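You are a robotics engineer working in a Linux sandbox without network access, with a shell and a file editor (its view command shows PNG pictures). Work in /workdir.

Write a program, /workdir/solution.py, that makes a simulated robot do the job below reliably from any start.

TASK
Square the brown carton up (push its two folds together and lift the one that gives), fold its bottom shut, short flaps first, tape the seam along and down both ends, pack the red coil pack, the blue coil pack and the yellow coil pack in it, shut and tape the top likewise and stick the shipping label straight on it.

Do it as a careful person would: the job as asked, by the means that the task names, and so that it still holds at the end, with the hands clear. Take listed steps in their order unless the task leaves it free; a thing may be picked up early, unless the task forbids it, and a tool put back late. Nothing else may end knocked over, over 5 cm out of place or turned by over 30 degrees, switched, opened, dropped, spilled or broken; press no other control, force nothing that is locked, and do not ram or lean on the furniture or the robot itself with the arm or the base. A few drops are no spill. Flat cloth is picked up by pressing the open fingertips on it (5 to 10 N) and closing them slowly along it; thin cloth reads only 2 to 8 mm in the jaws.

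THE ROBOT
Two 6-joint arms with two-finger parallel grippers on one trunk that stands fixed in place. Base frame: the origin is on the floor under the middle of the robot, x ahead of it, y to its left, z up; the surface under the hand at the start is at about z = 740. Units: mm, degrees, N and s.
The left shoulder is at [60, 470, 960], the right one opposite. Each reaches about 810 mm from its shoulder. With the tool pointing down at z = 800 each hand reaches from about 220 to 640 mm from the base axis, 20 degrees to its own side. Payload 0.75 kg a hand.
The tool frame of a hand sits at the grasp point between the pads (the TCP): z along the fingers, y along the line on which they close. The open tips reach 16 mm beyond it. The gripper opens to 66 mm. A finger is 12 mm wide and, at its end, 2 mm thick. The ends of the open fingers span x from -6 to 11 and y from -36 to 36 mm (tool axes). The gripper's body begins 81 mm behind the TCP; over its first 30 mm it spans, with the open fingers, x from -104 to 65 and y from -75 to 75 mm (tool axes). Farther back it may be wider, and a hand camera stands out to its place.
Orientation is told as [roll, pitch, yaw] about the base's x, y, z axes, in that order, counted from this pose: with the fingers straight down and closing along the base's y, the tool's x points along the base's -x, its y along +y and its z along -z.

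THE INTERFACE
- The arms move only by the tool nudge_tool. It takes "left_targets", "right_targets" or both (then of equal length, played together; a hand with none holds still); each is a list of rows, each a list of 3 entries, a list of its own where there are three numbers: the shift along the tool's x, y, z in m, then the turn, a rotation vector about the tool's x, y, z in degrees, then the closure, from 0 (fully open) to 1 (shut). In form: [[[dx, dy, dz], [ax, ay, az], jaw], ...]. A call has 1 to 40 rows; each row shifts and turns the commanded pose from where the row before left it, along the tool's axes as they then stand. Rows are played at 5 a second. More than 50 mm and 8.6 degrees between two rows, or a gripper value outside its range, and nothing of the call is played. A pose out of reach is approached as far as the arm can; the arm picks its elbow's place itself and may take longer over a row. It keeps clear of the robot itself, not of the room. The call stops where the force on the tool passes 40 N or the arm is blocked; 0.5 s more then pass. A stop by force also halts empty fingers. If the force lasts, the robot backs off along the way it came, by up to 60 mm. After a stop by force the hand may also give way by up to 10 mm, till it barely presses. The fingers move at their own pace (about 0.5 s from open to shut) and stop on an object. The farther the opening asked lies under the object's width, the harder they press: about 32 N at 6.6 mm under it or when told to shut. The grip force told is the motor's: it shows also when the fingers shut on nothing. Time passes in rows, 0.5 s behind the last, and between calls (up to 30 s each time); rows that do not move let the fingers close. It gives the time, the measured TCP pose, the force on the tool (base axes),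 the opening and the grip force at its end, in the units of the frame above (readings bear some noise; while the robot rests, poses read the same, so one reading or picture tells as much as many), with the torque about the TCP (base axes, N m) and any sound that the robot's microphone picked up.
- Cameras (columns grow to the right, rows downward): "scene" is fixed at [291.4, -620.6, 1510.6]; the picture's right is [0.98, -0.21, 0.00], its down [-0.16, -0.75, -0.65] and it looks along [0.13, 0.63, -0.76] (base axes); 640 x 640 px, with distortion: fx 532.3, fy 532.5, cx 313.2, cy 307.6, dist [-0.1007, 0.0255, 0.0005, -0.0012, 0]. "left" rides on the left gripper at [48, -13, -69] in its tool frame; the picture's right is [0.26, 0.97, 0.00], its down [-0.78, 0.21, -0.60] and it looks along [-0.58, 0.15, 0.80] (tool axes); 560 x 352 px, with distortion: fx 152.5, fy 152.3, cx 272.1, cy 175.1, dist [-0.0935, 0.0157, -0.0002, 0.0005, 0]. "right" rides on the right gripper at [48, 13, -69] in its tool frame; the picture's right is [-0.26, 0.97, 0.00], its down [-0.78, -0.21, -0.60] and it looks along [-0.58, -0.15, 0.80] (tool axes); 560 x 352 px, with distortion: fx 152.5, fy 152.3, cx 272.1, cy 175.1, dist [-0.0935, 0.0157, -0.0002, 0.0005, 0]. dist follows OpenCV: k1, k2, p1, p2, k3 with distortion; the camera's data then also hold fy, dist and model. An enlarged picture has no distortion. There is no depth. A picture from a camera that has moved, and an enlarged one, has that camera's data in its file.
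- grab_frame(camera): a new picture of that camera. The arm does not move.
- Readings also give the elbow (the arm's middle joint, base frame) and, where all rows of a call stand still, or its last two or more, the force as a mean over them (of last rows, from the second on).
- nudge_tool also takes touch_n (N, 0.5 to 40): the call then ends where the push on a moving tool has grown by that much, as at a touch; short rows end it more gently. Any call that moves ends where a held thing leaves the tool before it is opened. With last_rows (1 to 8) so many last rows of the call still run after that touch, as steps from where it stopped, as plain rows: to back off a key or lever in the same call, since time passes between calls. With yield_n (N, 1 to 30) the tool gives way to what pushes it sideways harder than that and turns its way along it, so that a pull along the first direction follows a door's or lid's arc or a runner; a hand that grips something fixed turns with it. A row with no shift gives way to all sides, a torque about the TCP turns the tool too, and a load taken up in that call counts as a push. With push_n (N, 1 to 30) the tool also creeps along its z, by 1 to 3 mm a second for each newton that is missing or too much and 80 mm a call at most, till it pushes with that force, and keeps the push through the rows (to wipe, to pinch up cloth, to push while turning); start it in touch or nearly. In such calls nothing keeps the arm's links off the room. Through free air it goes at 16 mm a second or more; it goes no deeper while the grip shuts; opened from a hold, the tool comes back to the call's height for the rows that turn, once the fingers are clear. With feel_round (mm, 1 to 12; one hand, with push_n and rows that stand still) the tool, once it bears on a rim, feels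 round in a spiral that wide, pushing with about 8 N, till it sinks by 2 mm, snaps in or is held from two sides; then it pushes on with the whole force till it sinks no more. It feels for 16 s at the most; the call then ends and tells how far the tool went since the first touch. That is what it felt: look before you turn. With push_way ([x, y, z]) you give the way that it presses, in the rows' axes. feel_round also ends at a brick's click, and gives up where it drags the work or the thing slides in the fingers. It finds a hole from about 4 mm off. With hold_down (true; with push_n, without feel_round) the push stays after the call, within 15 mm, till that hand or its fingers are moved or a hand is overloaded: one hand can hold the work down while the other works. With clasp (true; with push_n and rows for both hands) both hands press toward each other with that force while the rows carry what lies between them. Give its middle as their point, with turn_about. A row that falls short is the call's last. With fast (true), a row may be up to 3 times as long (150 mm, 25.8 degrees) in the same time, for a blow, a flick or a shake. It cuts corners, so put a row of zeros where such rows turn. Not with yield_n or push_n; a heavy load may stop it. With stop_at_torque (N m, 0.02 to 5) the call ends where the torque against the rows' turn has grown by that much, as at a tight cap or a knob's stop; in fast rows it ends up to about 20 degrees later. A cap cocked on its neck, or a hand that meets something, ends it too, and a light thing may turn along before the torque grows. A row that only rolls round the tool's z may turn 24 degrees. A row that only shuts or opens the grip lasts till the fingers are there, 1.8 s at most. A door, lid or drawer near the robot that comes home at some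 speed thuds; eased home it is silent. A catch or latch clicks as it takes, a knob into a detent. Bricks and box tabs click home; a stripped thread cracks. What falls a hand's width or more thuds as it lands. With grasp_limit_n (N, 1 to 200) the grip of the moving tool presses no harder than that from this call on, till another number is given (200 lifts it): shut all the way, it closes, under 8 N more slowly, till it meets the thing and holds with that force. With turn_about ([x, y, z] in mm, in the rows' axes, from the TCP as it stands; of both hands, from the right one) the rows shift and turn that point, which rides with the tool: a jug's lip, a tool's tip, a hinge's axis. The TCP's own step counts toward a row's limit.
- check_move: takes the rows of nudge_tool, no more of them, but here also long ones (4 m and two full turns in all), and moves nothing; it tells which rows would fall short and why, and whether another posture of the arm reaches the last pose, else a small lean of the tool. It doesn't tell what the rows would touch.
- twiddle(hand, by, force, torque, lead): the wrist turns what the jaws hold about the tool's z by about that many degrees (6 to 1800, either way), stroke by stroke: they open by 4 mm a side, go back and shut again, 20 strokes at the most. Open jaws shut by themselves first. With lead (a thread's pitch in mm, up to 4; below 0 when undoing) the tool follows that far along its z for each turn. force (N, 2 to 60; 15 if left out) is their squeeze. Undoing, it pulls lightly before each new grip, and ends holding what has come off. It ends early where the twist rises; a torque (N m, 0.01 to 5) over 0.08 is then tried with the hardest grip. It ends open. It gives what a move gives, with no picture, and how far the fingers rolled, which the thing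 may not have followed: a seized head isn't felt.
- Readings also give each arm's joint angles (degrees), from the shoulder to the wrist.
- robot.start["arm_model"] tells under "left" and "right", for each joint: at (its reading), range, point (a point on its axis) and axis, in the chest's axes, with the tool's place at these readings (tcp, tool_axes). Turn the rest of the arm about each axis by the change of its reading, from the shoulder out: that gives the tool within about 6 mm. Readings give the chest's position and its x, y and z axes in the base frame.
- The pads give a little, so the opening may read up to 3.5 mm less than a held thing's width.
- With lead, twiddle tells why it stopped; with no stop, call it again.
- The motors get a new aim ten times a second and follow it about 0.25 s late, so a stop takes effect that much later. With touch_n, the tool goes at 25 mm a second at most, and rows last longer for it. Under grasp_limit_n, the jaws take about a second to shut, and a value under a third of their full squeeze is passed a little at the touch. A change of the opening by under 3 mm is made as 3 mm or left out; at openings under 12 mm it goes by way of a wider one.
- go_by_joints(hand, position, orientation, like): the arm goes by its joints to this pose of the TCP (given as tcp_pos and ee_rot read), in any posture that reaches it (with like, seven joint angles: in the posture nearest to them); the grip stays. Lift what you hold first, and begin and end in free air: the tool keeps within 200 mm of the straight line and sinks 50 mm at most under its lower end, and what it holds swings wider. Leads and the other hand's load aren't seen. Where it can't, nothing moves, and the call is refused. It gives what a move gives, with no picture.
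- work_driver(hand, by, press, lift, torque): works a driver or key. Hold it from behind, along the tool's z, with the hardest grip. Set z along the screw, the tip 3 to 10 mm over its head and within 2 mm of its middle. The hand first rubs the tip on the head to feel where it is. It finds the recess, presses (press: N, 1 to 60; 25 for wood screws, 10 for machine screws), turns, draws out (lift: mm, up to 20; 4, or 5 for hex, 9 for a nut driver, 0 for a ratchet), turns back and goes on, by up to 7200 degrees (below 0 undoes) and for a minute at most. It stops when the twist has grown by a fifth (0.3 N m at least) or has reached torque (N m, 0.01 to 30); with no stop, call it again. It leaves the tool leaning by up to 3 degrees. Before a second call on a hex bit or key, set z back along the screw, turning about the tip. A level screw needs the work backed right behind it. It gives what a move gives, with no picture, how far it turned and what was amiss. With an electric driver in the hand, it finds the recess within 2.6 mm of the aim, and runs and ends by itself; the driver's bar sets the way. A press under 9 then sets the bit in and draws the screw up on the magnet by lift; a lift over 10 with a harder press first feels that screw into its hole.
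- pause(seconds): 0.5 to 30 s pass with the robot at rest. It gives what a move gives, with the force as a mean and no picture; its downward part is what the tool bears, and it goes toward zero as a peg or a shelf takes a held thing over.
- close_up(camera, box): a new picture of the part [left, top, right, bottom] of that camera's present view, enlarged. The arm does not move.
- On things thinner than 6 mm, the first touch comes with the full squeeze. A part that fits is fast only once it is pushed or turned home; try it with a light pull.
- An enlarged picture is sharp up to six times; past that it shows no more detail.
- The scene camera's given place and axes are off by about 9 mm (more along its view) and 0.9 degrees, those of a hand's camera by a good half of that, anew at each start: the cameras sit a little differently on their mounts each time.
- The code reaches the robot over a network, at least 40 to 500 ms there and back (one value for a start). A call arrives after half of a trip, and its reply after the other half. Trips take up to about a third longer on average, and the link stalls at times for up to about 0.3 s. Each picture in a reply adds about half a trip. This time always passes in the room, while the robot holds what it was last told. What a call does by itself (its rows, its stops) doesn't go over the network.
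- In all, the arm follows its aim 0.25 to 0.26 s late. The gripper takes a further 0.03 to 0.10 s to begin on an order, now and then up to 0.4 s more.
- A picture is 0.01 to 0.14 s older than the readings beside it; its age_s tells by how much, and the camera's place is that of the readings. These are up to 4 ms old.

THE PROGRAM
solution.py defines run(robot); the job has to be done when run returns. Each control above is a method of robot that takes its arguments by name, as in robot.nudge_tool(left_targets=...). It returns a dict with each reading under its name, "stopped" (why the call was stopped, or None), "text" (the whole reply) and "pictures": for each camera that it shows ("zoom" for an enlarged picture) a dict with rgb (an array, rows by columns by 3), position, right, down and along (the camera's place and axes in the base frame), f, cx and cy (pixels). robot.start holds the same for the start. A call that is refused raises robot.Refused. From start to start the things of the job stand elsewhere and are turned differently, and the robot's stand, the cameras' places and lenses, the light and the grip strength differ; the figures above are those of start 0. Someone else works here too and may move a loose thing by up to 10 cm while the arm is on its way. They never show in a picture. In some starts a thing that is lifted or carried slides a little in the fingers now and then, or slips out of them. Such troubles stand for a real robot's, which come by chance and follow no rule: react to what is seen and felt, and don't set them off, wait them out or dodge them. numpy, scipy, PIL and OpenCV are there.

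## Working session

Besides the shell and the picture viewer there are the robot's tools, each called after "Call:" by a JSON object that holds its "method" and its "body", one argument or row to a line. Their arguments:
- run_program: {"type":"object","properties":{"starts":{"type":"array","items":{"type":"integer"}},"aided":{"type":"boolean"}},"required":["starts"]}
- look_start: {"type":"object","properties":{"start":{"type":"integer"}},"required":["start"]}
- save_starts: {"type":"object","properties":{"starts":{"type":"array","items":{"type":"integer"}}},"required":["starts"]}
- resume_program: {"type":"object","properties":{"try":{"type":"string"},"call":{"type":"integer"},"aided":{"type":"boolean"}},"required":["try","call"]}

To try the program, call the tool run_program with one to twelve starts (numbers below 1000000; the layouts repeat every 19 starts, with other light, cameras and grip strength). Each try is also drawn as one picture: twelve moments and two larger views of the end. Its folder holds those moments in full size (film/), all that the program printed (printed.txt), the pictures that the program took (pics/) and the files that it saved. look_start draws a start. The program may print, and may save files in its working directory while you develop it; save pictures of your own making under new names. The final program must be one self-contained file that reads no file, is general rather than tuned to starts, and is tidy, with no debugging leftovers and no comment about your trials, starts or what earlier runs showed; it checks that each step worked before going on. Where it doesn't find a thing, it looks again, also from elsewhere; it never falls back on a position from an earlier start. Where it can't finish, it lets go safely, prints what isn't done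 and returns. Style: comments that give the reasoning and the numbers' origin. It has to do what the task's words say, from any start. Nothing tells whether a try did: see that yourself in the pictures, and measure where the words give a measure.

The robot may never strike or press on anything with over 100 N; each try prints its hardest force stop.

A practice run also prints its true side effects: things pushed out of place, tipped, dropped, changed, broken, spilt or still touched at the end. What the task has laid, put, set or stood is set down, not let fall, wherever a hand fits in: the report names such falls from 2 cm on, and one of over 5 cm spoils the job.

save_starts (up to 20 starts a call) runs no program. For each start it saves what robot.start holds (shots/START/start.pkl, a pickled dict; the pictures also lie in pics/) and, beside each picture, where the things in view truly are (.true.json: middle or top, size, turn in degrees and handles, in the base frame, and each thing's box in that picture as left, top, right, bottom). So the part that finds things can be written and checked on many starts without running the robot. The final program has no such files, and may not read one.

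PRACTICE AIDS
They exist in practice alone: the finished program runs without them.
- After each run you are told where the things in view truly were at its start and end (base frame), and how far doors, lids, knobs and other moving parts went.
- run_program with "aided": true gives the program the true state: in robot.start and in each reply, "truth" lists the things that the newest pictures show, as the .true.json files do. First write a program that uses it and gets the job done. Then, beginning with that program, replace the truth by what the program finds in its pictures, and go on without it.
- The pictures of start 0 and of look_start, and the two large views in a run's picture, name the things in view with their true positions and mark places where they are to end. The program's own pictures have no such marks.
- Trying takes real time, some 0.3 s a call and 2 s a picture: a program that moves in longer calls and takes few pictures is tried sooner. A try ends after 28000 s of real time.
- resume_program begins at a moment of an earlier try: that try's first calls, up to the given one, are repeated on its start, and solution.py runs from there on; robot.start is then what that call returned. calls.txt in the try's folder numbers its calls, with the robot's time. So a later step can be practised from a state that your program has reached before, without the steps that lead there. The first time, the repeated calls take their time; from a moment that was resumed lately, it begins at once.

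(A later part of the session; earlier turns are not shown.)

```bash
cd /workdir; cp solution.py tmp/solution_wrapper.py; ./build.sh; cp job.py solution.py; cat parts/80_job.py
```

```text
# ----------------------------------------------------------------------------------- the job

# Each thing in the middle of the part of the table where the search for it begins, the masks that
# it is known by, and the hand on whose side it lies.
Sought = namedtuple('Sought', 'thing masks hand')
SOUGHT = {'gun': Sought(GUN.moved(400, -560, -90), gun_masks, 'right'),
          'label': Sought(LABEL.moved(600, -290, 0), label_masks, 'right'),
          **{colour: Sought(PACK.moved(390, 220, 0), partial(pack_masks, colour=colour), 'left') for colour in COLOURS},
          'tray': Sought(TRAY, tray_masks, 'left')}
TRIES = 5


class Job:
    def __init__(self, robot):
        self.body = Body(robot)
        self.room = self.body.room
        self.things = {}
        self.handle_width = self.gun_home = None
        self.label_laid = False
        self.gun_hold, self.pack_hold = (GUN_SWING, 0), PACK_HOLD    # how they last lay in the hand
        self.views = []                        # the last pictures of the carton
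        self.or_else = []                      # how else it may stand, if a step was broken off

    @property
    def carton(self):
        return self.things['carton']

    def note(self, name, thing):
        self.things[name] = thing
        self.room.things[name] = thing.bulk()
        return thing

    def locate(self, name, near, span, turn, views=(), hand=None):
        """Find a thing within `span` mm and `turn` degrees of `near`: in the given views, else from above,
        else from other sides and farther round."""
        masks, hand = SOUGHT[name].masks, hand or SOUGHT[name].hand
        thing = find(near, views, masks, span, turn) if views else None
        for distance, least, side in ((280, 0, None), (300, 20, 180), (360, 20, 90), (360, 20, 270)):
            if thing is None:
                self.stand_back(OTHER[hand])
                view = self.body.look_at(hand, near.shape(), distance, range(least, 55, 15), side, self.carton.shape())
                thing = find(near, [view], masks, span, turn)
                span, turn = max(span, 200), max(turn, 60)
        if thing is None:
            raise Trouble(f'the {name} is not to be seen')
        return self.note(name, thing)

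    def calibration_views(self, hand, target):
        """Seven pictures of the target from postures that differ as much as they can."""
        body = self.body
        postures = body.viewpoints(hand, target, 340, (10, 20, 30, 40))[0]
        postures = postures[(postures[:, 4] > 0) & (np.abs(postures[:, [3, 5]]).max(1) < 125)]
        if len(postures) < 7:
            raise Trouble(f'the {hand} camera cannot get round the carton')
        chosen = [body.arms[hand].aim]
        for _ in range(7):
            gaps = np.linalg.norm((postures[:, None] - chosen) * vec(2, 2, 2, 1, 1.5, 0.7), axis=2)
            chosen.append(postures[gaps.min(1).argmax()])
        views, waiting = [], chosen[1:]
        while waiting:
            waiting.sort(key=lambda q: np.abs(q - body.arms[hand].aim).sum())
            body.travel(hand, waiting.pop(0))
            views.append(body.look(hand))
        return views

    def stand_back(self, hand):
        """Raise a hand on its own side, looking down on that side of the table."""
        over_table = Pose(vec(400, -330 * SIDE[hand], 1060), FINGERS_DOWN)
        self.body.approach(hand, [gun_raised(self.things['gun'], 55, 120) if self.body.arms[hand].holds == 'gun' else over_table])

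    def survey(self):
        """Learn the robot's errors on the flat carton, then find the other things and the free table."""
        body = self.body
        views = [body.view(camera, picture) for camera, picture in body.robot.start['pictures'].items()]
        self.stand_back('right')
        for _ in range(3):
            scores = [view.mask('card') - 2.0 * view.mask('table') for view in views]
            carton = search(Carton(420, -170, -90, wall=2), views, scores, 220, 50)[0]
            views = []
            for hand in HANDS:
                views += self.calibration_views(hand, carton.point(-120 if hand == 'left' else 40, 0, 0))
                self.stand_back(hand)
                views.append(body.look(hand))
            views.append(body.look('scene'))
            errors, carton, agreement = calibrate(views, carton)
            if np.mean(np.greater(agreement, 50)) > 0.85:
                break
            # The carton was moved meanwhile, or is not where it was thought to be.
            views = [body.look(camera) for camera in (*HANDS, 'scene')]
        else:
            raise Trouble('the flat carton is not to be seen')
        body.adopt(errors)
        self.note('carton', carton)
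        for name in ('gun', 'label', *COLOURS):
            thing, _, hand = SOUGHT[name]
            self.locate(name, thing, 240, 45, [view for view in views if view.camera in (hand, 'scene')])
        packs = np.mean([(pack.x, pack.y, pack.yaw) for pack in map(self.things.get, COLOURS)], 0)
        self.locate('tray', TRAY.moved(*packs), 60, 10, [view for view in views if view.camera != 'right'])
        self.room.map_table(views)

    def measure(self, *expected):
        """Look at the carton from above and from both ends, and take note of its place and its hinges' angles.
        Of several ways that it is expected to stand, the one counts that fits best."""
        body, expected = self.body, expected or [self.carton]
        self.room.things['carton'] = sum((carton.bulk() for carton in expected), Boxes())
        free = [hand for hand, arm in body.arms.items() if not arm.holds]
        shape, yaw = expected[0].shape(), expected[0].yaw
        for span, aside, enough in ((0, 20, 0.75), (130, -20, 0.68), (200, 50, 0.6)):
            self.views = [body.look_at(free[-1], shape, 390, (0, 12, 24)),
                          body.look_at(free[-1], shape, 390, (35, 45, 55), yaw - aside),
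                          body.look_at(free[0], shape, 390, (25, 35, 45, 55), yaw + 180 + aside)]
            fits = [find_carton(carton, self.views, self.room, reach) for carton in expected for reach in {0, span}]
            found, share = max(fits, key=lambda fit: fit[1])
            if share > enough:
                self.or_else = []
                return self.note('carton', found)
        raise Trouble('the carton does not look as it should')

    def approach(self, run, name='carton'):
        """Bring the hands to the first poses of their runs, and make sure that nobody has moved the
        thing meanwhile: then a camera would see the table where it is thought to be."""
        for hand in set(HANDS) - set(run):
            self.stand_back(hand)
        for hand, poses in run.items():
            self.body.approach(hand, poses)
        points = self.things[name].shape().samples(25)
        for view in map(self.body.look, (*run, 'scene')):
            if view.read(ndimage.binary_erosion(view.mask('table'), iterations=4), points).mean() > 0.05:
                raise Trouble(f'the {name} has been moved')

    # ------------------------------------------------------------------------ squaring it up

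    def grip_gun(self):
        """Take the lying gun's handle between the fingers."""
        body = self.body
        gun = self.locate('gun', self.things['gun'], 130, 40)
        self.approach({'right': [gun_pick(gun, 90, opening=OPEN), gun_pick(gun)]}, 'gun')
        body.go('right', gun_pick(gun, 30))
        body.go('right', gun_pick(gun), step=8, settle=1)
        self.handle_width = body.grip('right', 0)
        found = find(gun, [body.look('right')], gun_masks, 60, 10) or gun
        if not 14 < self.handle_width < 28 or np.linalg.norm(found.centre - gun.centre) > 22:
            raise Trouble("the fingers missed their place on the gun's handle")
        self.gun_home = self.gun_home or gun
        return gun

    def release_gun(self, gun):
        self.body.grip('right', 54)
        self.body.go('right', gun_pick(gun, 110))
        found = self.locate('gun', gun, 130, 40, [self.body.look('right')])
        if np.linalg.norm(found.centre - gun.centre) > 25 or abs(found.yaw - gun.yaw) > 15:
            raise Trouble('the gun does not lie where it was to')

    def slide_gun(self, target):
        gun = self.grip_gun()
        self.body.go('right', gun_pick(target, 1), step=8, turn=3, settle=1)
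        self.release_gun(target)

    def move_gun_aside(self):
        self.slide_gun(gun_berth(self.room, self.gun_home or self.things['gun'], self.carton))

    def place_flat_carton(self):
        """Push the flat carton to where both hands have room to square it and to take it up."""
        def runs(carton):
            return [*squaring_runs(carton), clasp_runs(opened(carton), BOTTOM_UP, 0)]

        body = self.body
        for slack in range(3, 11):
            there, run, after = best_push(self.room, self.carton, runs)
            if run is None or room_for(self.room, runs(self.carton), HERE)[0] > min(there, 16) - slack:
                return
            (hand, (_, beside, *pushing, above)), = run.items()
            self.approach(run)
            body.go(hand, shifted(beside, Z * 5), step=10)
            # The rim is 4 to 8 mm high; the fingers stay just off the table, to which they would stick.
            fix = body.feel_down({hand: beside})[hand] + Z * 1.5
            body.go(hand, *(shifted(pose, fix) for pose in (beside, *pushing)), step=5)
            body.go(hand, above)
            self.measure(after)

    def square(self):
        """Push the folds together till the right one gives, and swing it up and well past the right angle."""
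        if self.carton.wall < 8:
            self.place_flat_carton()
        body, carton, start = self.body, self.carton, self.carton.wall
        if 79 < start < 100:
            return
        self.approach(squaring_runs(carton)[0])
        beside = {'left': fold_stop(carton, 10), 'right': fold_lifter(carton, start, 10)}
        body.move({hand: [shifted(pose, Z * 5)] for hand, pose in beside.items()}, step=10)
        # The folds are only a few mm high, and fingertips that press on the table stick to it.
        fix = {'right': np.zeros(3), **body.feel_down(beside if start < 8 else {'left': beside['left']})}

        def at_folds(left, right):
            return {'left': [shifted(pose, fix['left']) for pose in left], 'right': [shifted(pose, fix['right']) for pose in right]}

        body.move(at_folds([fold_stop(carton, 10, 1), fold_stop(carton, 3, 1), fold_stop(carton, -10, -1)],
                           [fold_lifter(carton, start, gap, up) for gap, up in ((10, 1), (3, 1), (-3, -0.5))]), step=3, settle=2)
        # The hands were sent 10 and 3 mm into their folds, and are held back by as much between them.
        found = {'left': body.left.offset @ carton.along + 10, 'right': body.right.offset @ carton.along - 3}
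        if abs(found['left'] - found['right']) > 8:
            raise Trouble('the fingers are not on the folds')
        fix = {hand: fix[hand] + carton.along * found[hand] for hand in HANDS}
        # (angle to reach, N toward the hinge, N round it). Pressing toward the hinge keeps the fingers in the
        # fold and the carton on the table; the left hand leans away from its wall, and leaves before it is met.
        for end, inward, onward in ((12, 16, 0), (30, 10, 0), (50, 8, 0), (72, 8, 0), (90, 6, 0), (110, 5, 0), (126, 4, 3), (OVERBENT, 3, 5)):
            if end > start:
                # A stretched arm's friction reads as up to 20 N more, so the left hand eases off short of the 40 N stop.
                fix['left'] -= carton.along * 0.7 * max(body.left.force - 28, 0)
                walls = np.linspace(start, end, 6)[1:]
                spoke = about(2, carton.yaw) @ about(1, -walls[2])
                body.right.push = (spoke @ vec(-inward, 0, onward), TIP_EDGE)
                if end == 90:
                    body.go('left', fold_stop(carton, 25, 30, 30), fold_stop(carton, 145, 190, 30))
                stops = [fold_stop(carton, -8, -1) if end < 50 else fold_stop(carton, -4, 0, np.interp(wall, [30, 50], [16, 30])) for wall in walls]
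                paths = at_folds(stops, [fold_lifter(carton, wall) for wall in walls])
                body.move(paths if end < 90 else {'right': paths['right']}, step=6)
                if body.right.offset @ spoke[:, 0] < -9:
                    raise Trouble('the fingers slipped off the fold')
                start = end
        body.pause(10)                         # the creases take a few seconds to set
        body.relax()
        body.go('right', *(shifted(fold_lifter(carton, wall), fix['right']) for wall in range(130, 84, -5)), step=8)
        body.shift('right', carton.along * 90 + Z * 20)
        if not 79 < self.measure(opened(carton)).wall < 100:
            raise Trouble('the carton is not square')

    def tumble(self, tumble, after):
        """Give the carton a quarter turn in the air, and set it down as `after`."""
        body, before = self.body, self.carton
        self.approach(tumbling_run(before, tumble, after))
        start, end = before.centre, after.centre
        for gap, step in ((14, 12), (0, 8)):
            body.move(both(clasp, (tumble, start, before.yaw, 0, gap)), step=step)
        # The carton's weight twists it between the fingertips, and the joints' friction may take 5 N off their squeeze.
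        body.press_together((before.yaw + after.yaw) / 2, 14 if tumble is BOTTOM_UP else 12, 1.1)
        body.move(both(clasp, (tumble, start, before.yaw)), settle=4)
        if abs((body.right.offset - body.left.offset) @ before.along) > 12:
            raise Trouble('the fingers are not on the end walls')
        self.or_else = [after]
        # At 915 the flaps' tips swing clear of the table.
        way = [(at_height(start, max(start[2] + 30, 880)), before.yaw, 0)]
        way += [(at_height(start + (end - start) * t, 915 if t < 1 else max(end[2] + 30, 860)), before.yaw + (after.yaw - before.yaw) * t, t)
                for t in np.linspace(0, 1, 7)[1:]]
        body.move(both(clasp, *((tumble, *stage) for stage in way)), step=10, turn=4)
        body.move(both(clasp, (tumble, end + Z * 10, after.yaw, 1)), step=6)
        # The table's push would add to the squeeze, and with a stretched arm's friction trip the 40 N stop.
        body.press_together(after.yaw, 7)
        body.move(both(clasp, (tumble, end - Z * 2, after.yaw, 1)), step=3, settle=1)
        body.relax()
        body.move(both(clasp, (tumble, end, after.yaw, 1, 12), (tumble, end + Z * 70, after.yaw, 1, 25)), step=8)
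        self.measure(after)

    def stand_bottom_up(self):
        if self.carton.lying:
            standing = Carton(0, 0, 0, lying=False, wall=self.carton.wall)
            self.tumble(BOTTOM_UP, best_stand(landings(self.room, self.carton, BOTTOM_UP, standing, sleeve_runs), self.carton))

    # ------------------------------------------------------------------------ shutting an end

    def true_up(self, stand, wall):
< truncated lines 262-413 >
...un_raised(gun, 55, 70), gun_raised(gun, 55, 0, tilt), gun_pick(gun)])
        body.go('right', gun_raised(gun, 55, 15, tilt), step=12)
        body.right.load = (GUN_WEIGHT / 2, FINGERTIP)
        body.go('right', *(gun_raised(gun, angle, 0, tilt * angle / 55) for angle in (55, 45, 35, 25, 15, 6)), step=8)
        body.right.unload()
        body.go('right', gun_pick(self.note('gun', gun), 2), step=5, settle=2)
        self.release_gun(gun)

    def tape(self):
        """Run the gun up the right end, along the seam and down the left end, and cut. The left hand holds
        the flaps shut until the tape does, and then the carton."""
        body, carton = self.body, self.carton
        self.approach(taping_runs(carton)[0])
        roller = Roller(body, carton, self.weigh_gun(), self.handle_width)
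        body.go('left', flap_holder(carton, 40), step=6)
        for up, force in ((3, 4), (0, 8)):
            body.left.push = (-Z * force, FINGERTIP)
            body.go('left', flap_holder(carton, up), step=6, settle=2)
        if abs(body.left.offset[2]) > 14:
            raise Trouble('the fingers do not hold the flaps shut')
        roller.climb()
        roller.go(-50, ON_TOP, -18, (2, 7), 2, trim=Y)
        body.left.push = NO_FORCE
        body.shift('left', Z * 15, step=5)
        body.shift('left', Z * 25 + carton.across * 40 - carton.along * 20)
        self.note('carton', replace(carton, flaps=SHUT))
        body.approach('left', taping_runs(carton)[1]['left'])
        body.go('left', carton_holder(carton, 0), step=8)
        body.left.push = (-Z * 7, FINGERTIP)
        body.shift('left', 0, settle=3)
        roller.finish()
        body.relax()
        body.shift('left', Z * 80 + Y * 40)
        body.go('right', roller.pose(ON_WALL + 37, -5, -35), roller.pose(ON_WALL + 30, 50, -15), roller.pose(0, 82, -20), step=20)

    def looks_sealed(self):
        """Untaped flaps spring up to 45 degrees. The right end is turned away, and needs a look from close by."""
        carton = self.carton
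        if min(carton.flaps[2:]) < 62:
            return False
        tail = block(*carton.point(END, 0, TOP - 20), (10, 10, 10))
        return is_taped(carton, [*self.views, self.body.look_at('right', tail, 220, (50, 60), carton.yaw)])

    def seal(self):
        if self.looks_sealed():
            return self.note('carton', replace(self.carton, flaps=SHUT))
        self.bring(range(-55, -14, 5), taping_runs, [('right', gun_cargo(gun_in_hand(GUN_SWING)))])
        self.take_gun()
        self.tape()
        self.put_gun()
        self.measure()
        if not self.looks_sealed():
            raise Trouble('the tape does not cover the seam and both ends')
        self.note('carton', replace(self.carton, flaps=SHUT))

    def return_gun(self):
        """Slide the gun back to where it was found, with the carton clear of that place."""
        self.set_for_labelling(cargo_balls(self.gun_home.bulk()))
        self.slide_gun(self.gun_home)

    # ------------------------------------------------------------------------------- packing

    def lay_on_side(self):
        """The first of two quarter turns from bottom up to top up."""
        if not self.carton.lying:
            self.bring(FACING, lambda carton: [clasp_runs(carton, BACK_DOWN, 0)])
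            candidates = landings(self.room, self.carton, BACK_DOWN, Carton(0, 0, 0, flaps=SHUT), lambda carton: [clasp_runs(carton, TOP_UP, 0)])
            self.tumble(BACK_DOWN, best_stand(candidates, self.carton))

    def stand_upright(self):
        """The second: to a place that leaves room to hand the packs over."""
        if not self.carton.lying:
            return
        upright = Carton(0, 0, 0, lying=False, other_flaps=SHUT)
        candidates = landings(self.room, self.carton, TOP_UP, upright, packing_runs)
        options = [best_stand(candidates, upright.moved(380, y, -90), 0.1) for y in (-160, -220, -280)]
        self.tumble(TOP_UP, max(options, key=lambda carton: min(relay_spot(self.room.supposing('carton', carton))[0], 12)))

    def check_hold(self, hand, colour, hold):
        """See how the pack lies in the fingers; it would not go into the carton if that were far from `hold`."""
        self.pack_hold = find_held_pack(self.body.look(hand), colour, hold)
        if self.pack_hold is None or (np.abs(self.pack_hold - hold) > vec(13, 16, 10)).any():
            self.pack_hold = hold
            raise Trouble(f'the {colour} pack is not in the fingers as it should be')

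    def take_pack(self, hand, colour, hold):
        body, arm, pack = self.body, self.body.arms[hand], self.things[colour]
        self.approach(picking_run(hand, pack, hold), colour)
        # The open fingers have only 6 mm to spare on each side, hence a second look from close by.
        pack = find(pack, [body.look(hand)], SOUGHT[colour].masks, 8, 6) or pack
        at = partial(pack_grip, pack.centre, pack.axes, hold=hold)
        body.go(hand, at(35), step=10, settle=1)
        body.go(hand, shifted(at(0), -at_height(arm.offset, 0)), step=8, settle=1)
        if not 46 < body.grip(hand, 0) < 60:
            raise Trouble(f'the fingers missed the {colour} pack')
        self.check_hold(hand, colour, hold)
        held = pack_in_hand(*self.pack_hold)
        del self.room.things[colour]
        arm.holds, arm.load, arm.cargo = colour, (PACK_WEIGHT, held.p), cargo_balls(PACK.body.placed(held.p, held.R), 27)
        body.go(hand, at(70), step=15)

    def set_pack_down(self, hand, centre, axes, height, hold):
        """Lower the held pack till it stands, and let go."""
        body, arm = self.body, self.body.arms[hand]
        above, near, down = (pack_grip(centre, axes, up, hold=hold) for up in (height, 55, -3))
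        body.go(hand, near, step=12, settle=1)
        # The hand lags by some mm, which is made up for before its rail and bracket pass the flaps' edges.
        lack = -at_height(arm.offset, 0)
        body.go(hand, shifted(near, lack - Z * 10), shifted(down, lack), step=6, settle=2)
        if arm.offset[2] > 16 or arm.width < 40:
            raise Trouble('a pack has not gone down')
        arm.unload()
        body.grip(hand, OPEN)
        body.go(hand, above, step=15)

    def park_pack(self, hand):
        """Set the held pack down where both hands reach it."""
        colour, spot = self.body.arms[hand].holds, relay_spot(self.room)[1]
        hold = find_held_pack(self.body.look(hand), colour, self.pack_hold)
        hold = self.pack_hold if hold is None else hold
        self.body.approach(hand, [pack_grip(spot.centre, spot.axes, up, hold=hold) for up in (70, 0)])
        self.set_pack_down(hand, spot.centre, spot.axes, 70, hold)
        self.note(colour, spot)

    def pack(self, colour):
        """The left hand alone reaches the tray and the right alone the carton's floor, so the pack goes by way of the table."""
        if colour not in self.room.things:
            return
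        pack = self.locate(colour, self.things[colour], 130, 40)
        # Someone may have put the pack close to the carton, which then has to make way.
        hand, hold = best_grip(self.room, pack, (colour, 'tray', 'carton'))
        ways = [picking_run(hand, pack, hold)] + ([picking_run(hand, relay_spot(self.room)[1])] if hand == 'left' else [])
        self.bring(FACING, packing_runs, avoid=np.vstack([swept_by(way) for way in ways]), enough=0)
        hand, hold = best_grip(self.room, pack, (colour, 'tray'))
        if hand == 'left' or hold is not PACK_HOLD:
            self.take_pack(hand, colour, hold)
            self.park_pack(hand)
            self.locate(colour, self.things[colour], 130, 40, hand='right')
        self.take_pack('right', colour, PACK_HOLD)
        slot = pack_slot(self.carton, SLOTS[colour])
        self.approach({'right': [pack_grip(*slot, up) for up in (170, 60, 0)]})
        # The pack may have sunk in the fingers. Only that is allowed for, since the flaps leave the hand no choice of place.
        self.check_hold('right', colour, PACK_HOLD)
        self.set_pack_down('right', *slot, 170, PACK_HOLD + np.maximum((self.pack_hold - PACK_HOLD) * Y, 0))
        self.measure()

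    # ----------------------------------------------------------------------------- labelling

    def set_for_labelling(self, avoid=NO_BALLS):
        """Have the carton stand within reach, but out of the hand's way to the feeder."""
        label = self.locate('label', self.things['label'], 130, 40)
        self.bring(range(-100, -29, 10), labelling_runs, avoid=np.vstack([avoid, swept_by({'right': peeling_run(label)}) + vec(0, 0, 0, 10)]))
        return label

    def take_label(self):
        """Pinch the end that overhangs the feeder, and peel the label up and back off its backing."""
        body, label = self.body, self.set_for_labelling()
        _, before, astride, *peeling = run = peeling_run(label)
        self.approach({'right': run}, 'label')
        body.go('right', before, step=10, settle=1)
        body.go('right', shifted(astride, -body.right.offset), step=5, settle=1)
        body.grip('right', 0)
        body.go('right', *peeling, step=5, settle=1)
        view = body.look('right')
        if view.read(view.light > BRIGHT, label.shape().samples(15)).mean() > 0.5:
            raise Trouble('the label is still on its feeder')
        body.right.holds, body.right.cargo = 'label', cargo_balls(block(0, -20, 65, (LABEL_WIDTH, 60, 100)))

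    def lay_label(self, place):
        """The label hangs from the fingers. Its far end is touched down first, and the rest laid round that."""
        body = self.body
        body.go('right', label_grip(place, -3, 100, 40, 0), step=10, settle=2)
        at = partial(label_grip, place.moved(*(place.centre - body.right.offset)[:2], place.yaw), pitch=40)
        body.go('right', *(at(LABEL_LENGTH / 2 - math.sqrt(98 ** 2 - up ** 2), up, opening=0) for up in (75, 55, 30, 4)), step=4, settle=1)
        body.right.unload()
        self.label_laid = True
        body.go('right', at(-41, 6, opening=8), settle=3)
        body.pause(2)
        # The glue clings to the lower finger, so that is eased out. With the label loose the controller
        # can be very slow, and it breaks off a call that takes too long.
        body.rows_a_call = 6
        for along in range(-44, -70, -3):
            body.go('right', at(along, 6, opening=8))
        body.go('right', at(-90, 7, opening=8), at(-100, 50, opening=8), step=10)

    def press_label(self):
        """Smooth the label down with both fingertips, along its middle and along its edges."""
        body, label = self.body, label_place(self.carton)
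        for opening in (16, 54):
            wiper = partial(label_wiper, label, opening=opening)
            body.approach('right', [wiper(45, 40), wiper(-48, 0)])
            body.go('right', wiper(45, 4), step=8)
            body.right.push = (-Z * 4.5, TIP_EDGE)
            body.go('right', wiper(45, 0), settle=4)
            body.go('right', wiper(-48, 0), step=5, settle=2)
            body.relax()
            body.go('right', wiper(-48, 15), step=3)
            body.go('right', wiper(-48, 45))

    def stick_label(self):
        if not self.label_laid:
            if not self.body.right.holds:
                self.take_label()
            self.approach(labelling_runs(self.carton)[0])
            self.lay_label(label_place(self.carton))
        self.press_label()
        label = label_place(self.measure())
        found = find(label, self.views, partial(label_masks, z=label.z), 40, 20)
        self.label_laid = found is not None
        if found is None or abs(found.yaw - label.yaw) > 5:
            raise Trouble('the label is not seen straight on the carton')

    # ------------------------------------------------------------------------- the whole job

    def withdraw(self):
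        for hand in HANDS:
            self.stand_back(hand)

    def recover(self):
        """After a step has gone wrong: get the hands free, see how the carton stands, and put the gun or a pack down."""
        body = self.body
        body.relax()
        for hand, arm in body.arms.items():
            if arm.holds not in (None, 'label') and arm.width < 10:
                # It has slipped out, so it is to be sought below the hand.
                self.note(arm.holds, self.things[arm.holds].moved(*arm.tip[:2], self.things[arm.holds].yaw))
                arm.unload()
            with contextlib.suppress(Trouble):
                body.back_off(hand)
        self.withdraw()
        if 'carton' in self.things:
            self.measure(self.carton, *self.or_else)
            self.withdraw()
        self.put_down()

    def put_down(self):
        for hand, arm in self.body.arms.items():
            if arm.holds == 'gun':
                self.put_gun()
            elif arm.holds in COLOURS:
                self.park_pack(hand)

    def put_label_back(self):
        if self.body.right.holds == 'label':
            self.body.approach('right', [label_grip(self.things['label'], along, up, 40, 0) for along, up in ((-3, 130), (-41, 4))])
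            self.lay_label(self.things['label'])

    def attempt(self, what, step):
        """Each step begins from what is seen, so it can be begun again; it is then planned with more clearance."""
        for again in range(TRIES):
            self.room.caution = 4 * again
            try:
                if again:
                    self.recover()
                step()
                return True
            except Trouble as trouble:
                print(f'{what}: {trouble}')
        return False

    def give_up(self):
        """Let go of everything, even if the carton can no longer be made out."""
        for step in (self.recover, self.put_down, self.put_label_back, self.withdraw):
            with contextlib.suppress(Trouble):
                step()

    def steps(self):
        def shutting(end):
            return [(f"fold the {end}'s short flaps", self.crease), (f"fold the {end}'s long flaps", self.fold),
                    (f'tape the {end}', self.seal)]

        return [('find the things', self.survey), ('move the gun aside', self.move_gun_aside), ('square the carton up', self.square),
                ('stand it bottom up', self.stand_bottom_up), *shutting('bottom'),
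                ('lay it on its side', self.lay_on_side), ('stand it upright', self.stand_upright),
                *((f'pack the {colour} pack', partial(self.pack, colour)) for colour in COLOURS), *shutting('top'),
                ('put the gun back', self.return_gun), ('stick the label on', self.stick_label), ('take the hands away', self.withdraw)]


def run(robot):
    job = Job(robot)
    steps = job.steps()
    for done, (what, step) in enumerate(steps):
        if not job.attempt(what, step):
            job.give_up()
            print('Not done:', '; '.join(what for what, _ in steps[done:]))
            return
    print('The carton is packed, taped and labelled.')
```

Call:
{"method": "run_program", "body": {
  "starts": [5016]
}}

```text
start 5016: the program ran to its end; ended at 1739 s after 801 calls; force stops 0; side effects: none; picture: runs/116_start5016/film.png
truly, at the start (base frame, mm): brown carton middle [365.0, -100.0, 742.0], turned -88.0 degrees; red coil pack middle [360.0, 329.0, 766.0], turned -102.0 degrees; brown carton inside top [320.0, -102.0, 819.0], turned -88.0 degrees; blue coil pack middle [339.0, 244.0, 766.0], turned -105.0 degrees; yellow coil pack middle [318.0, 158.0, 766.0], turned -102.0 degrees; shipping label middle [567.0, -227.0, 815.0], turned -78.0 degrees; brown carton left wall middle [363.0, -65.0, 749.0], turned to 2.0 degrees (shut 90.0, open 0.0); brown carton left bottom flap middle [279.0, -68.0, 749.0], turned to 0.0 degrees (shut 90.0, open 0.0); brown carton front bottom flap middle [276.0, -103.0, 742.0], turned to 0.0 degrees (shut 90.0, open 0.0); brown carton back wall middle [370.0, -249.0, 751.0], turned to 178.0 degrees (shut 90.0, open 0.0); brown carton left top flap middle [448.0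, -61.0, 749.0], turned to 0.0 degrees (shut 90.0, open 0.0); brown carton back bottom flap middle [282.0, -253.0, 751.0], turned to 0.0 degrees (shut 90.0, open 0.0); brown carton front top flap middle [454.0, -96.0, 742.0], turned to 0.0 degrees (shut 90.0, open 0.0); brown carton right wall middle [372.0, -285.0, 744.0], turned to 2.0 degrees (shut 90.0, open 0.0); brown carton right bottom flap middle [287.0, -288.0, 744.0], turned to -0.0 degrees (shut 90.0, open 0.0); brown carton back top flap middle [459.0, -246.0, 751.0], turned to 0.0 degrees (shut 90.0, open 0.0)
truly, at the end (base frame, mm): brown carton middle [440.0, -45.0, 792.0], turned -79.0 degrees; shipping label middle [329.0, -65.0, 845.0], turned 10.0 degrees; brown carton right top flap middle [378.0, -132.0, 839.0], turned to 89.8 degrees (shut 90.0, open 0.0); brown carton right wall middle [385.0, -169.0, 792.0], turned to 89.7 degrees (shut 90.0, open 0.0); blue work shirt middle [576.0, 338.0, 784.0], its own corners (two of the hem, then the upper outer ends) [[483.0, 330.0, 743.0], [586.0, 355.0, 742.0], [495.0, 214.0, 752.0], [508.0, 397.0, 741.0]], the middle of its top edge [684.0, 306.0, 745.0], 12% lying open; grey pack tray middle [339.0, 244.0, 747.0], turned -104.0 degrees; brown carton back top flap middle [326.0, -67.0, 843.0], turned to 90.0 degrees (shut 90.0, open 0.0); brown carton front top flap middle [402.0, -52.0, 843.0], turned to 90.1 degrees (shut 90.0, open 0.0); red tape gun middle [368.0, -512.0, 769.0], turned -103.0 degrees; label feeder middle [592.0, -222.0, 777.0], turned -78.0 degrees; brown carton back wall middle [289.0, -74.0, 792.0], turned to 90.3 degrees (shut 90.0, open 0.0); brown carton left top flap middle [351.0, 13.0, 839.0], turned to 89.8 degrees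 (shut 90.0, open 0.0); brown carton left wall middle [344.0, 50.0, 792.0], turned to 89.7 degrees (shut 90.0, open 0.0); grey work shirt middle [588.0, -571.0, 786.0], its own corners (two of the hem, then the upper outer ends) [[683.0, -613.0, 742.0], [654.0, -595.0, 741.0], [685.0, -532.0, 770.0], [683.0, -544.0, 744.0]], the middle of its top edge [530.0, -549.0, 820.0], 12% lying open
truly, parts that move: brown carton left wall turns from 90 (shut) to 0 (open) degrees: 2 at the start, 2 to 135.1 on the way, 89.7 at the end; brown carton left bottom flap turns from 90 (shut) to 0 (open) degrees: 0 at the start, 0 to 126.7 on the way, 89.7 at the end; brown carton front bottom flap turns from 90 (shut) to 0 (open) degrees: 0 at the start, -0.5 to 90.3 on the way, 90 at the end; brown carton back wall turns from 90 (shut) to 0 (open) degrees: 178 at the start, 45 to 178 on the way, 90.3 at the end; brown carton left top flap turns from 90 (shut) to 0 (open) degrees: 0 at the start, 0 to 126.9 on the way, 89.8 at the end; brown carton back bottom flap turns from 90 (shut) to 0 (open) degrees: 0 at the start, -0.3 to 90.3 on the way, 90 at the end; brown carton front top flap turns from 90 (shut) to 0 (open) degrees: 0 at the start, -1.4 to 90.3 on the way, 90.1 at the end; brown carton right wall turns from 90 (shut) to 0 (open) degrees: 2 at the start, 2 to 135.1 on the way, 89.7 at the end
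The carton is packed, taped and labelled.
```

View /workdir/runs/116_start5016/film.png

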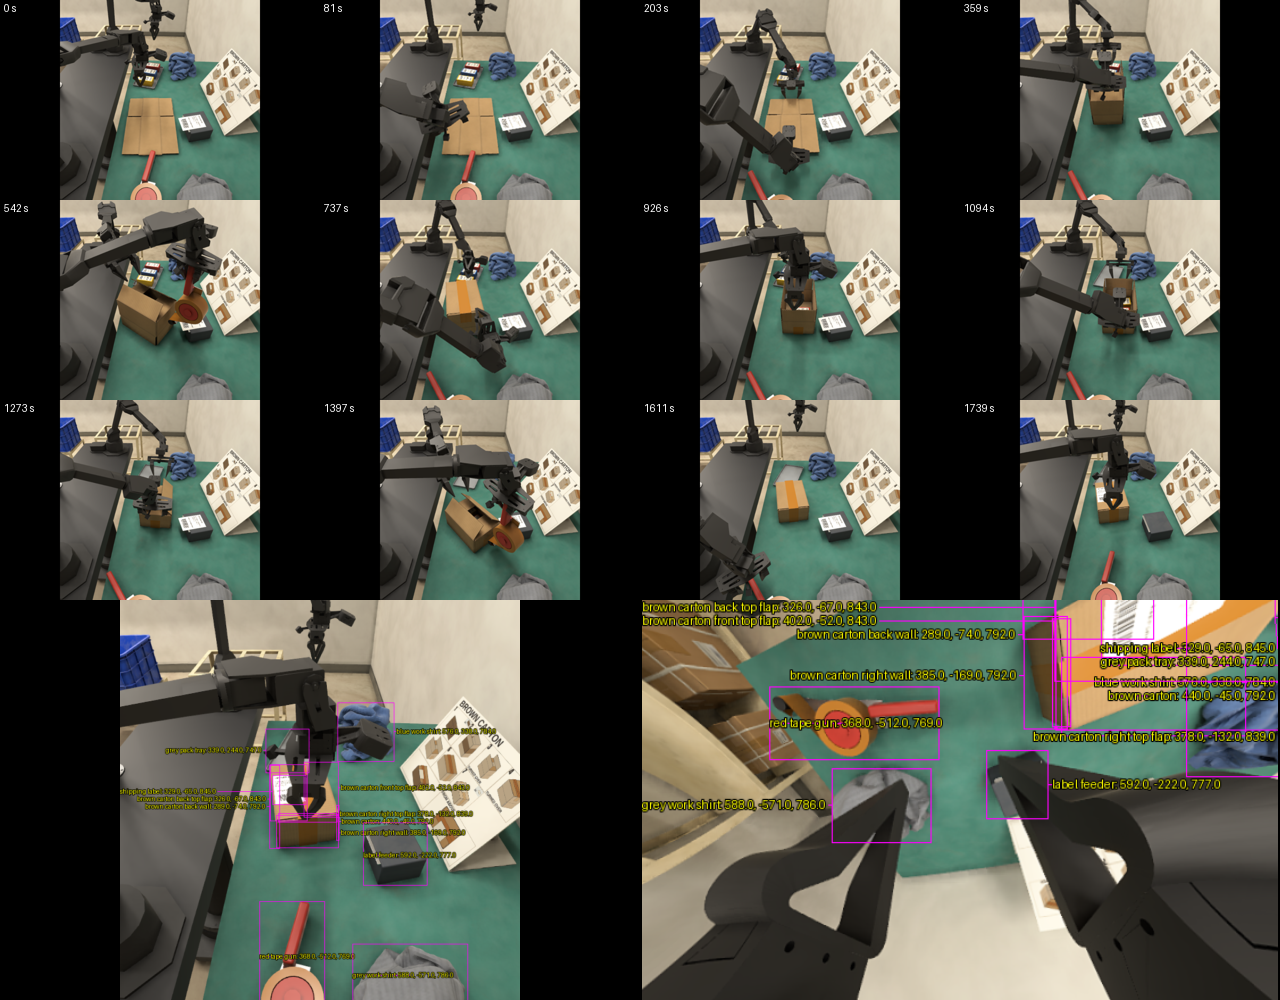

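```bash
cd /workdir; sed -n 258,416p parts/80_job.py
```

```text
    # ------------------------------------------------------------------------ shutting an end

    def true_up(self, stand, wall):
        """Clasp the open sleeve, shear it to the angle `wall`, and carry it to the stand."""
        body, carton, stand = self.body, self.carton, replace(stand, wall=wall)
        self.approach(both(sleeve_clasp, (carton, 22, 50), (carton,), (stand,), (stand, 22, 50)))
        body.move(both(sleeve_clasp, (carton, 14)), step=12)
        body.move(both(sleeve_clasp, (carton,)), step=8)
        body.press_together(carton.yaw, 11, 1.1)
        body.move(both(sleeve_clasp, (carton,)), settle=4)
        body.move(both(sleeve_clasp, (carton, 0, 8), (stand, 0, 8), (stand, 0, -3)), step=6, turn=2, settle=3)
        body.relax()
        body.move(both(sleeve_clasp, (stand, 12), (stand, 22, 50)), step=8)
        self.measure(replace(stand, wall=90))

    def set_for_folding(self):
        """Have the carton stand where there is room to fold it. While both ends are open it shears, and more
        than 2.5 degrees out of square the short flaps would catch on the long ones."""
        if self.carton.other_flaps == SHUT:
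            return self.bring(FACING, folding_runs)
        wall = 90
        for slack in (4, 6, 8, 10, 12):
            stand, skew = self.carton, self.carton.wall - 90
            if room_for(self.room, folding_runs(stand), HERE)[0] < 8 - slack:
                stand = best_stand(stands(self.room, stand, FACING, sleeve_runs), stand, 0.1)
            elif abs(skew) < 2.5:
                return self.carton
            # The walls spring back a little, so what one squeeze lacked is added to the next.
            wall -= skew * (0.25 if wall == 90 else 0.8)
            self.true_up(stand, wall)
        raise Trouble('the carton does not stay square')

    def crease(self):
        """Bend both short flaps in as far as they go, and hold them there. They spring back to about 72 degrees."""
        body, carton = self.body, self.set_for_folding()
        self.approach(folding_runs(carton)[0])
        body.move(both(short_flap, (carton, 0, 8)), step=15)
        for start, end, force in ((0, 50, 2), (50, 95, 2.5), (95, 120, 4)):
            for hand, arm in body.arms.items():
                arm.push = ((-SIDE[hand] * carton.along * cos(end) - Z * sin(end)) * force, FINGERTIP)
            body.move(both(short_flap, *((carton, angle) for angle in np.linspace(start, end, 4))), step=8, settle=1)
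        body.pause(8)
        body.relax()
        body.move(both(short_flap, *((carton, angle, 8) for angle in np.linspace(120, 36, 5))), step=12)
        body.move({hand: [shifted(arm.goal, Z * 50 + SIDE[hand] * carton.along * 60)] for hand, arm in body.arms.items()})
        if min(self.measure(replace(carton, flaps=(72, 72, 0, 0))).flaps[:2]) < 58:
            raise Trouble('a short flap is not creased')

    def pinch_flap(self, hand, angle):
        body = self.body
        body.go(hand, long_flap(hand, self.carton, angle, 0, 50), step=12)
        if body.grip(hand, 0) < 1.2:
            raise Trouble('the fingers missed a long flap')

    def bend_flap(self, hand, start, end, force):
        arm = self.body.arms[hand]
        arm.push = (-Z * force, FINGERTIP)
        angles = np.linspace(start, end, int(abs(end - start)) // 7 + 2)
        self.body.go(hand, *(long_flap(hand, self.carton, angle) for angle in angles), step=6, turn=3)
        if arm.width < 1.2 or np.linalg.norm(arm.offset) > 22:
            raise Trouble('a long flap does not follow the fingers')

    def fold(self):
        """Fold the long flaps over the short ones. Those stand up far enough to jam them, so the right
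        hand holds them down until the far flap has them covered."""
        body, carton = self.body, self.set_for_folding()
        near, far = np.clip(carton.flaps[2:], 0, 50)
        _, wedging, pinching = folding_runs(carton)
        if far < 20:
            self.approach({**wedging, 'left': pinching['left']})
            body.go('right', wedge(carton, 12, 50), step=15)
            body.grip('right', OPEN)
            body.right.push = (-Z * 2, FINGERTIP)
            body.go('right', wedge(carton, -18), step=4, settle=2)
        else:
            self.approach({'left': [long_flap('left', carton, far, 60, 50), *pinching['left']]})
        self.pinch_flap('left', far)
        self.bend_flap('left', far, 60, 3)
        if far < 20:
            body.right.push = NO_FORCE
            body.go('right', wedge(carton, -18, 40), wedge(carton, 100, 40), step=15)
        self.bend_flap('left', 60, CREASED, 3)
        body.approach('right', [long_flap('right', carton, near, 60, 50), *pinching['right']])
        self.pinch_flap('right', near)
        self.bend_flap('right', near, 52, 3)
        self.bend_flap('left', CREASED, 48, 1)    # out of the way of the right hand's lower finger
        self.bend_flap('right', 52, CREASED, 4)
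        body.pause(6)
        body.relax()
        for state in ((50, 0, 0), (46, 0, 25), (46, 60, 25)):
            body.move(both(long_flap, (carton, *state)), step=10, settle=1)
        if min(self.measure(replace(carton, flaps=LOOSE)).flaps[2:]) < 20:
            raise Trouble('a long flap is not creased')

    def slide(self, *stops):
        """Slide the standing carton through the stops between the hands. They are slippery, so it follows
        only along its length or turning on the spot."""
        body, way = self.body, [self.carton]
        for stop in stops:
            begin, end = ((carton.x, carton.y, carton.yaw) for carton in (way[-1], stop))
            way += [stop.moved(*place) for place in np.linspace(begin, end, int(abs(end[2] - begin[2])) // 15 + 2)[1:]]
        self.approach({hand: squeeze_runs(way[0])[hand] + [squeeze(hand, carton) for carton in way] for hand in HANDS})
        body.move(both(squeeze, (way[0], 15)))
        body.move(both(squeeze, (way[0],)), step=8)
        for before, after in itertools.pairwise(way):
            body.press_together((before.yaw + after.yaw) / 2, 6)
            body.move(both(squeeze, (after,)), step=10, turn=4, settle=3 * (before is way[0]))
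        body.relax()
        body.move(both(squeeze, (way[-1], 15), (way[-1], 20, 60)))
        self.measure(way[-1])

    def bring(self, yaws, runs_for, cargo=(), avoid=NO_BALLS, enough=10):
        """Slide the carton to where there is room for runs_for(carton), unless it stands there."""
        for slack in (3, 6, 9):
            here = min(room_for(self.room, runs_for(self.carton), HERE, cargo), room_for_carton(self.room, self.carton, HERE, avoid))[0]
            there, stops = (here, ()) if here > enough else best_slide(self.room, self.carton, yaws, runs_for, cargo, avoid)
            if here > there - slack:
                break
            self.slide(*stops)
        return self.carton

    # -------------------------------------------------------------------------------- taping

    def weigh_gun(self):
        """See how the gun lies in the hand, and have the arm allow for it. Returns its swing and slide."""
        arm = self.body.right
        self.gun_hold = find_held_gun(self.body.look('right')) or self.gun_hold
        if arm.width < 10:
            raise Trouble('the gun is not in the hand')
        held = gun_in_hand(*self.gun_hold)
        arm.load, arm.cargo = (GUN_WEIGHT, held.p + held.R @ GUN_BALANCE), gun_cargo(held)
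        return self.gun_hold

    def take_gun(self):
        """Lift the gun and let it swing down in the fingers. It stops at about 53 degrees from the level,
        so tilting the hand adds to the swing."""
        body, gun = self.body, self.grip_gun()
        del self.room.things['gun']
        body.right.holds, body.right.load = 'gun', (GUN_WEIGHT / 2, FINGERTIP)
        body.go('right', *(gun_raised(gun, angle) for angle in (15, 30, 45)), step=12)
        body.right.load = (GUN_WEIGHT, Z * 110)
        tilt = 0
        for _ in range(4):
            body.go('right', gun_raised(gun, 50, 80, tilt), step=15, turn=3, settle=3)
            missing = GUN_SWING - self.weigh_gun()[0]
            if missing < 3:
                break
            tilt = min(tilt + missing, 45)
        body.go('right', gun_raised(gun, 50, 80))

    def put_gun(self):
        """Stand the gun on its nose and lay it down about that, where it lay."""
        body, gun = self.body, self.things['gun']
        tilt = max(self.weigh_gun()[0] - 55, 0)
        body.approach('right', [gun_raised(gun, 55, 70), gun_raised(gun, 55, 0, tilt), gun_pick(gun)])
        body.go('right', gun_raised(gun, 55, 15, tilt), step=12)
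        body.right.load = (GUN_WEIGHT / 2, FINGERTIP)
        body.go('right', *(gun_raised(gun, angle, 0, tilt * angle / 55) for angle in (55, 45, 35, 25, 15, 6)), step=8)
```

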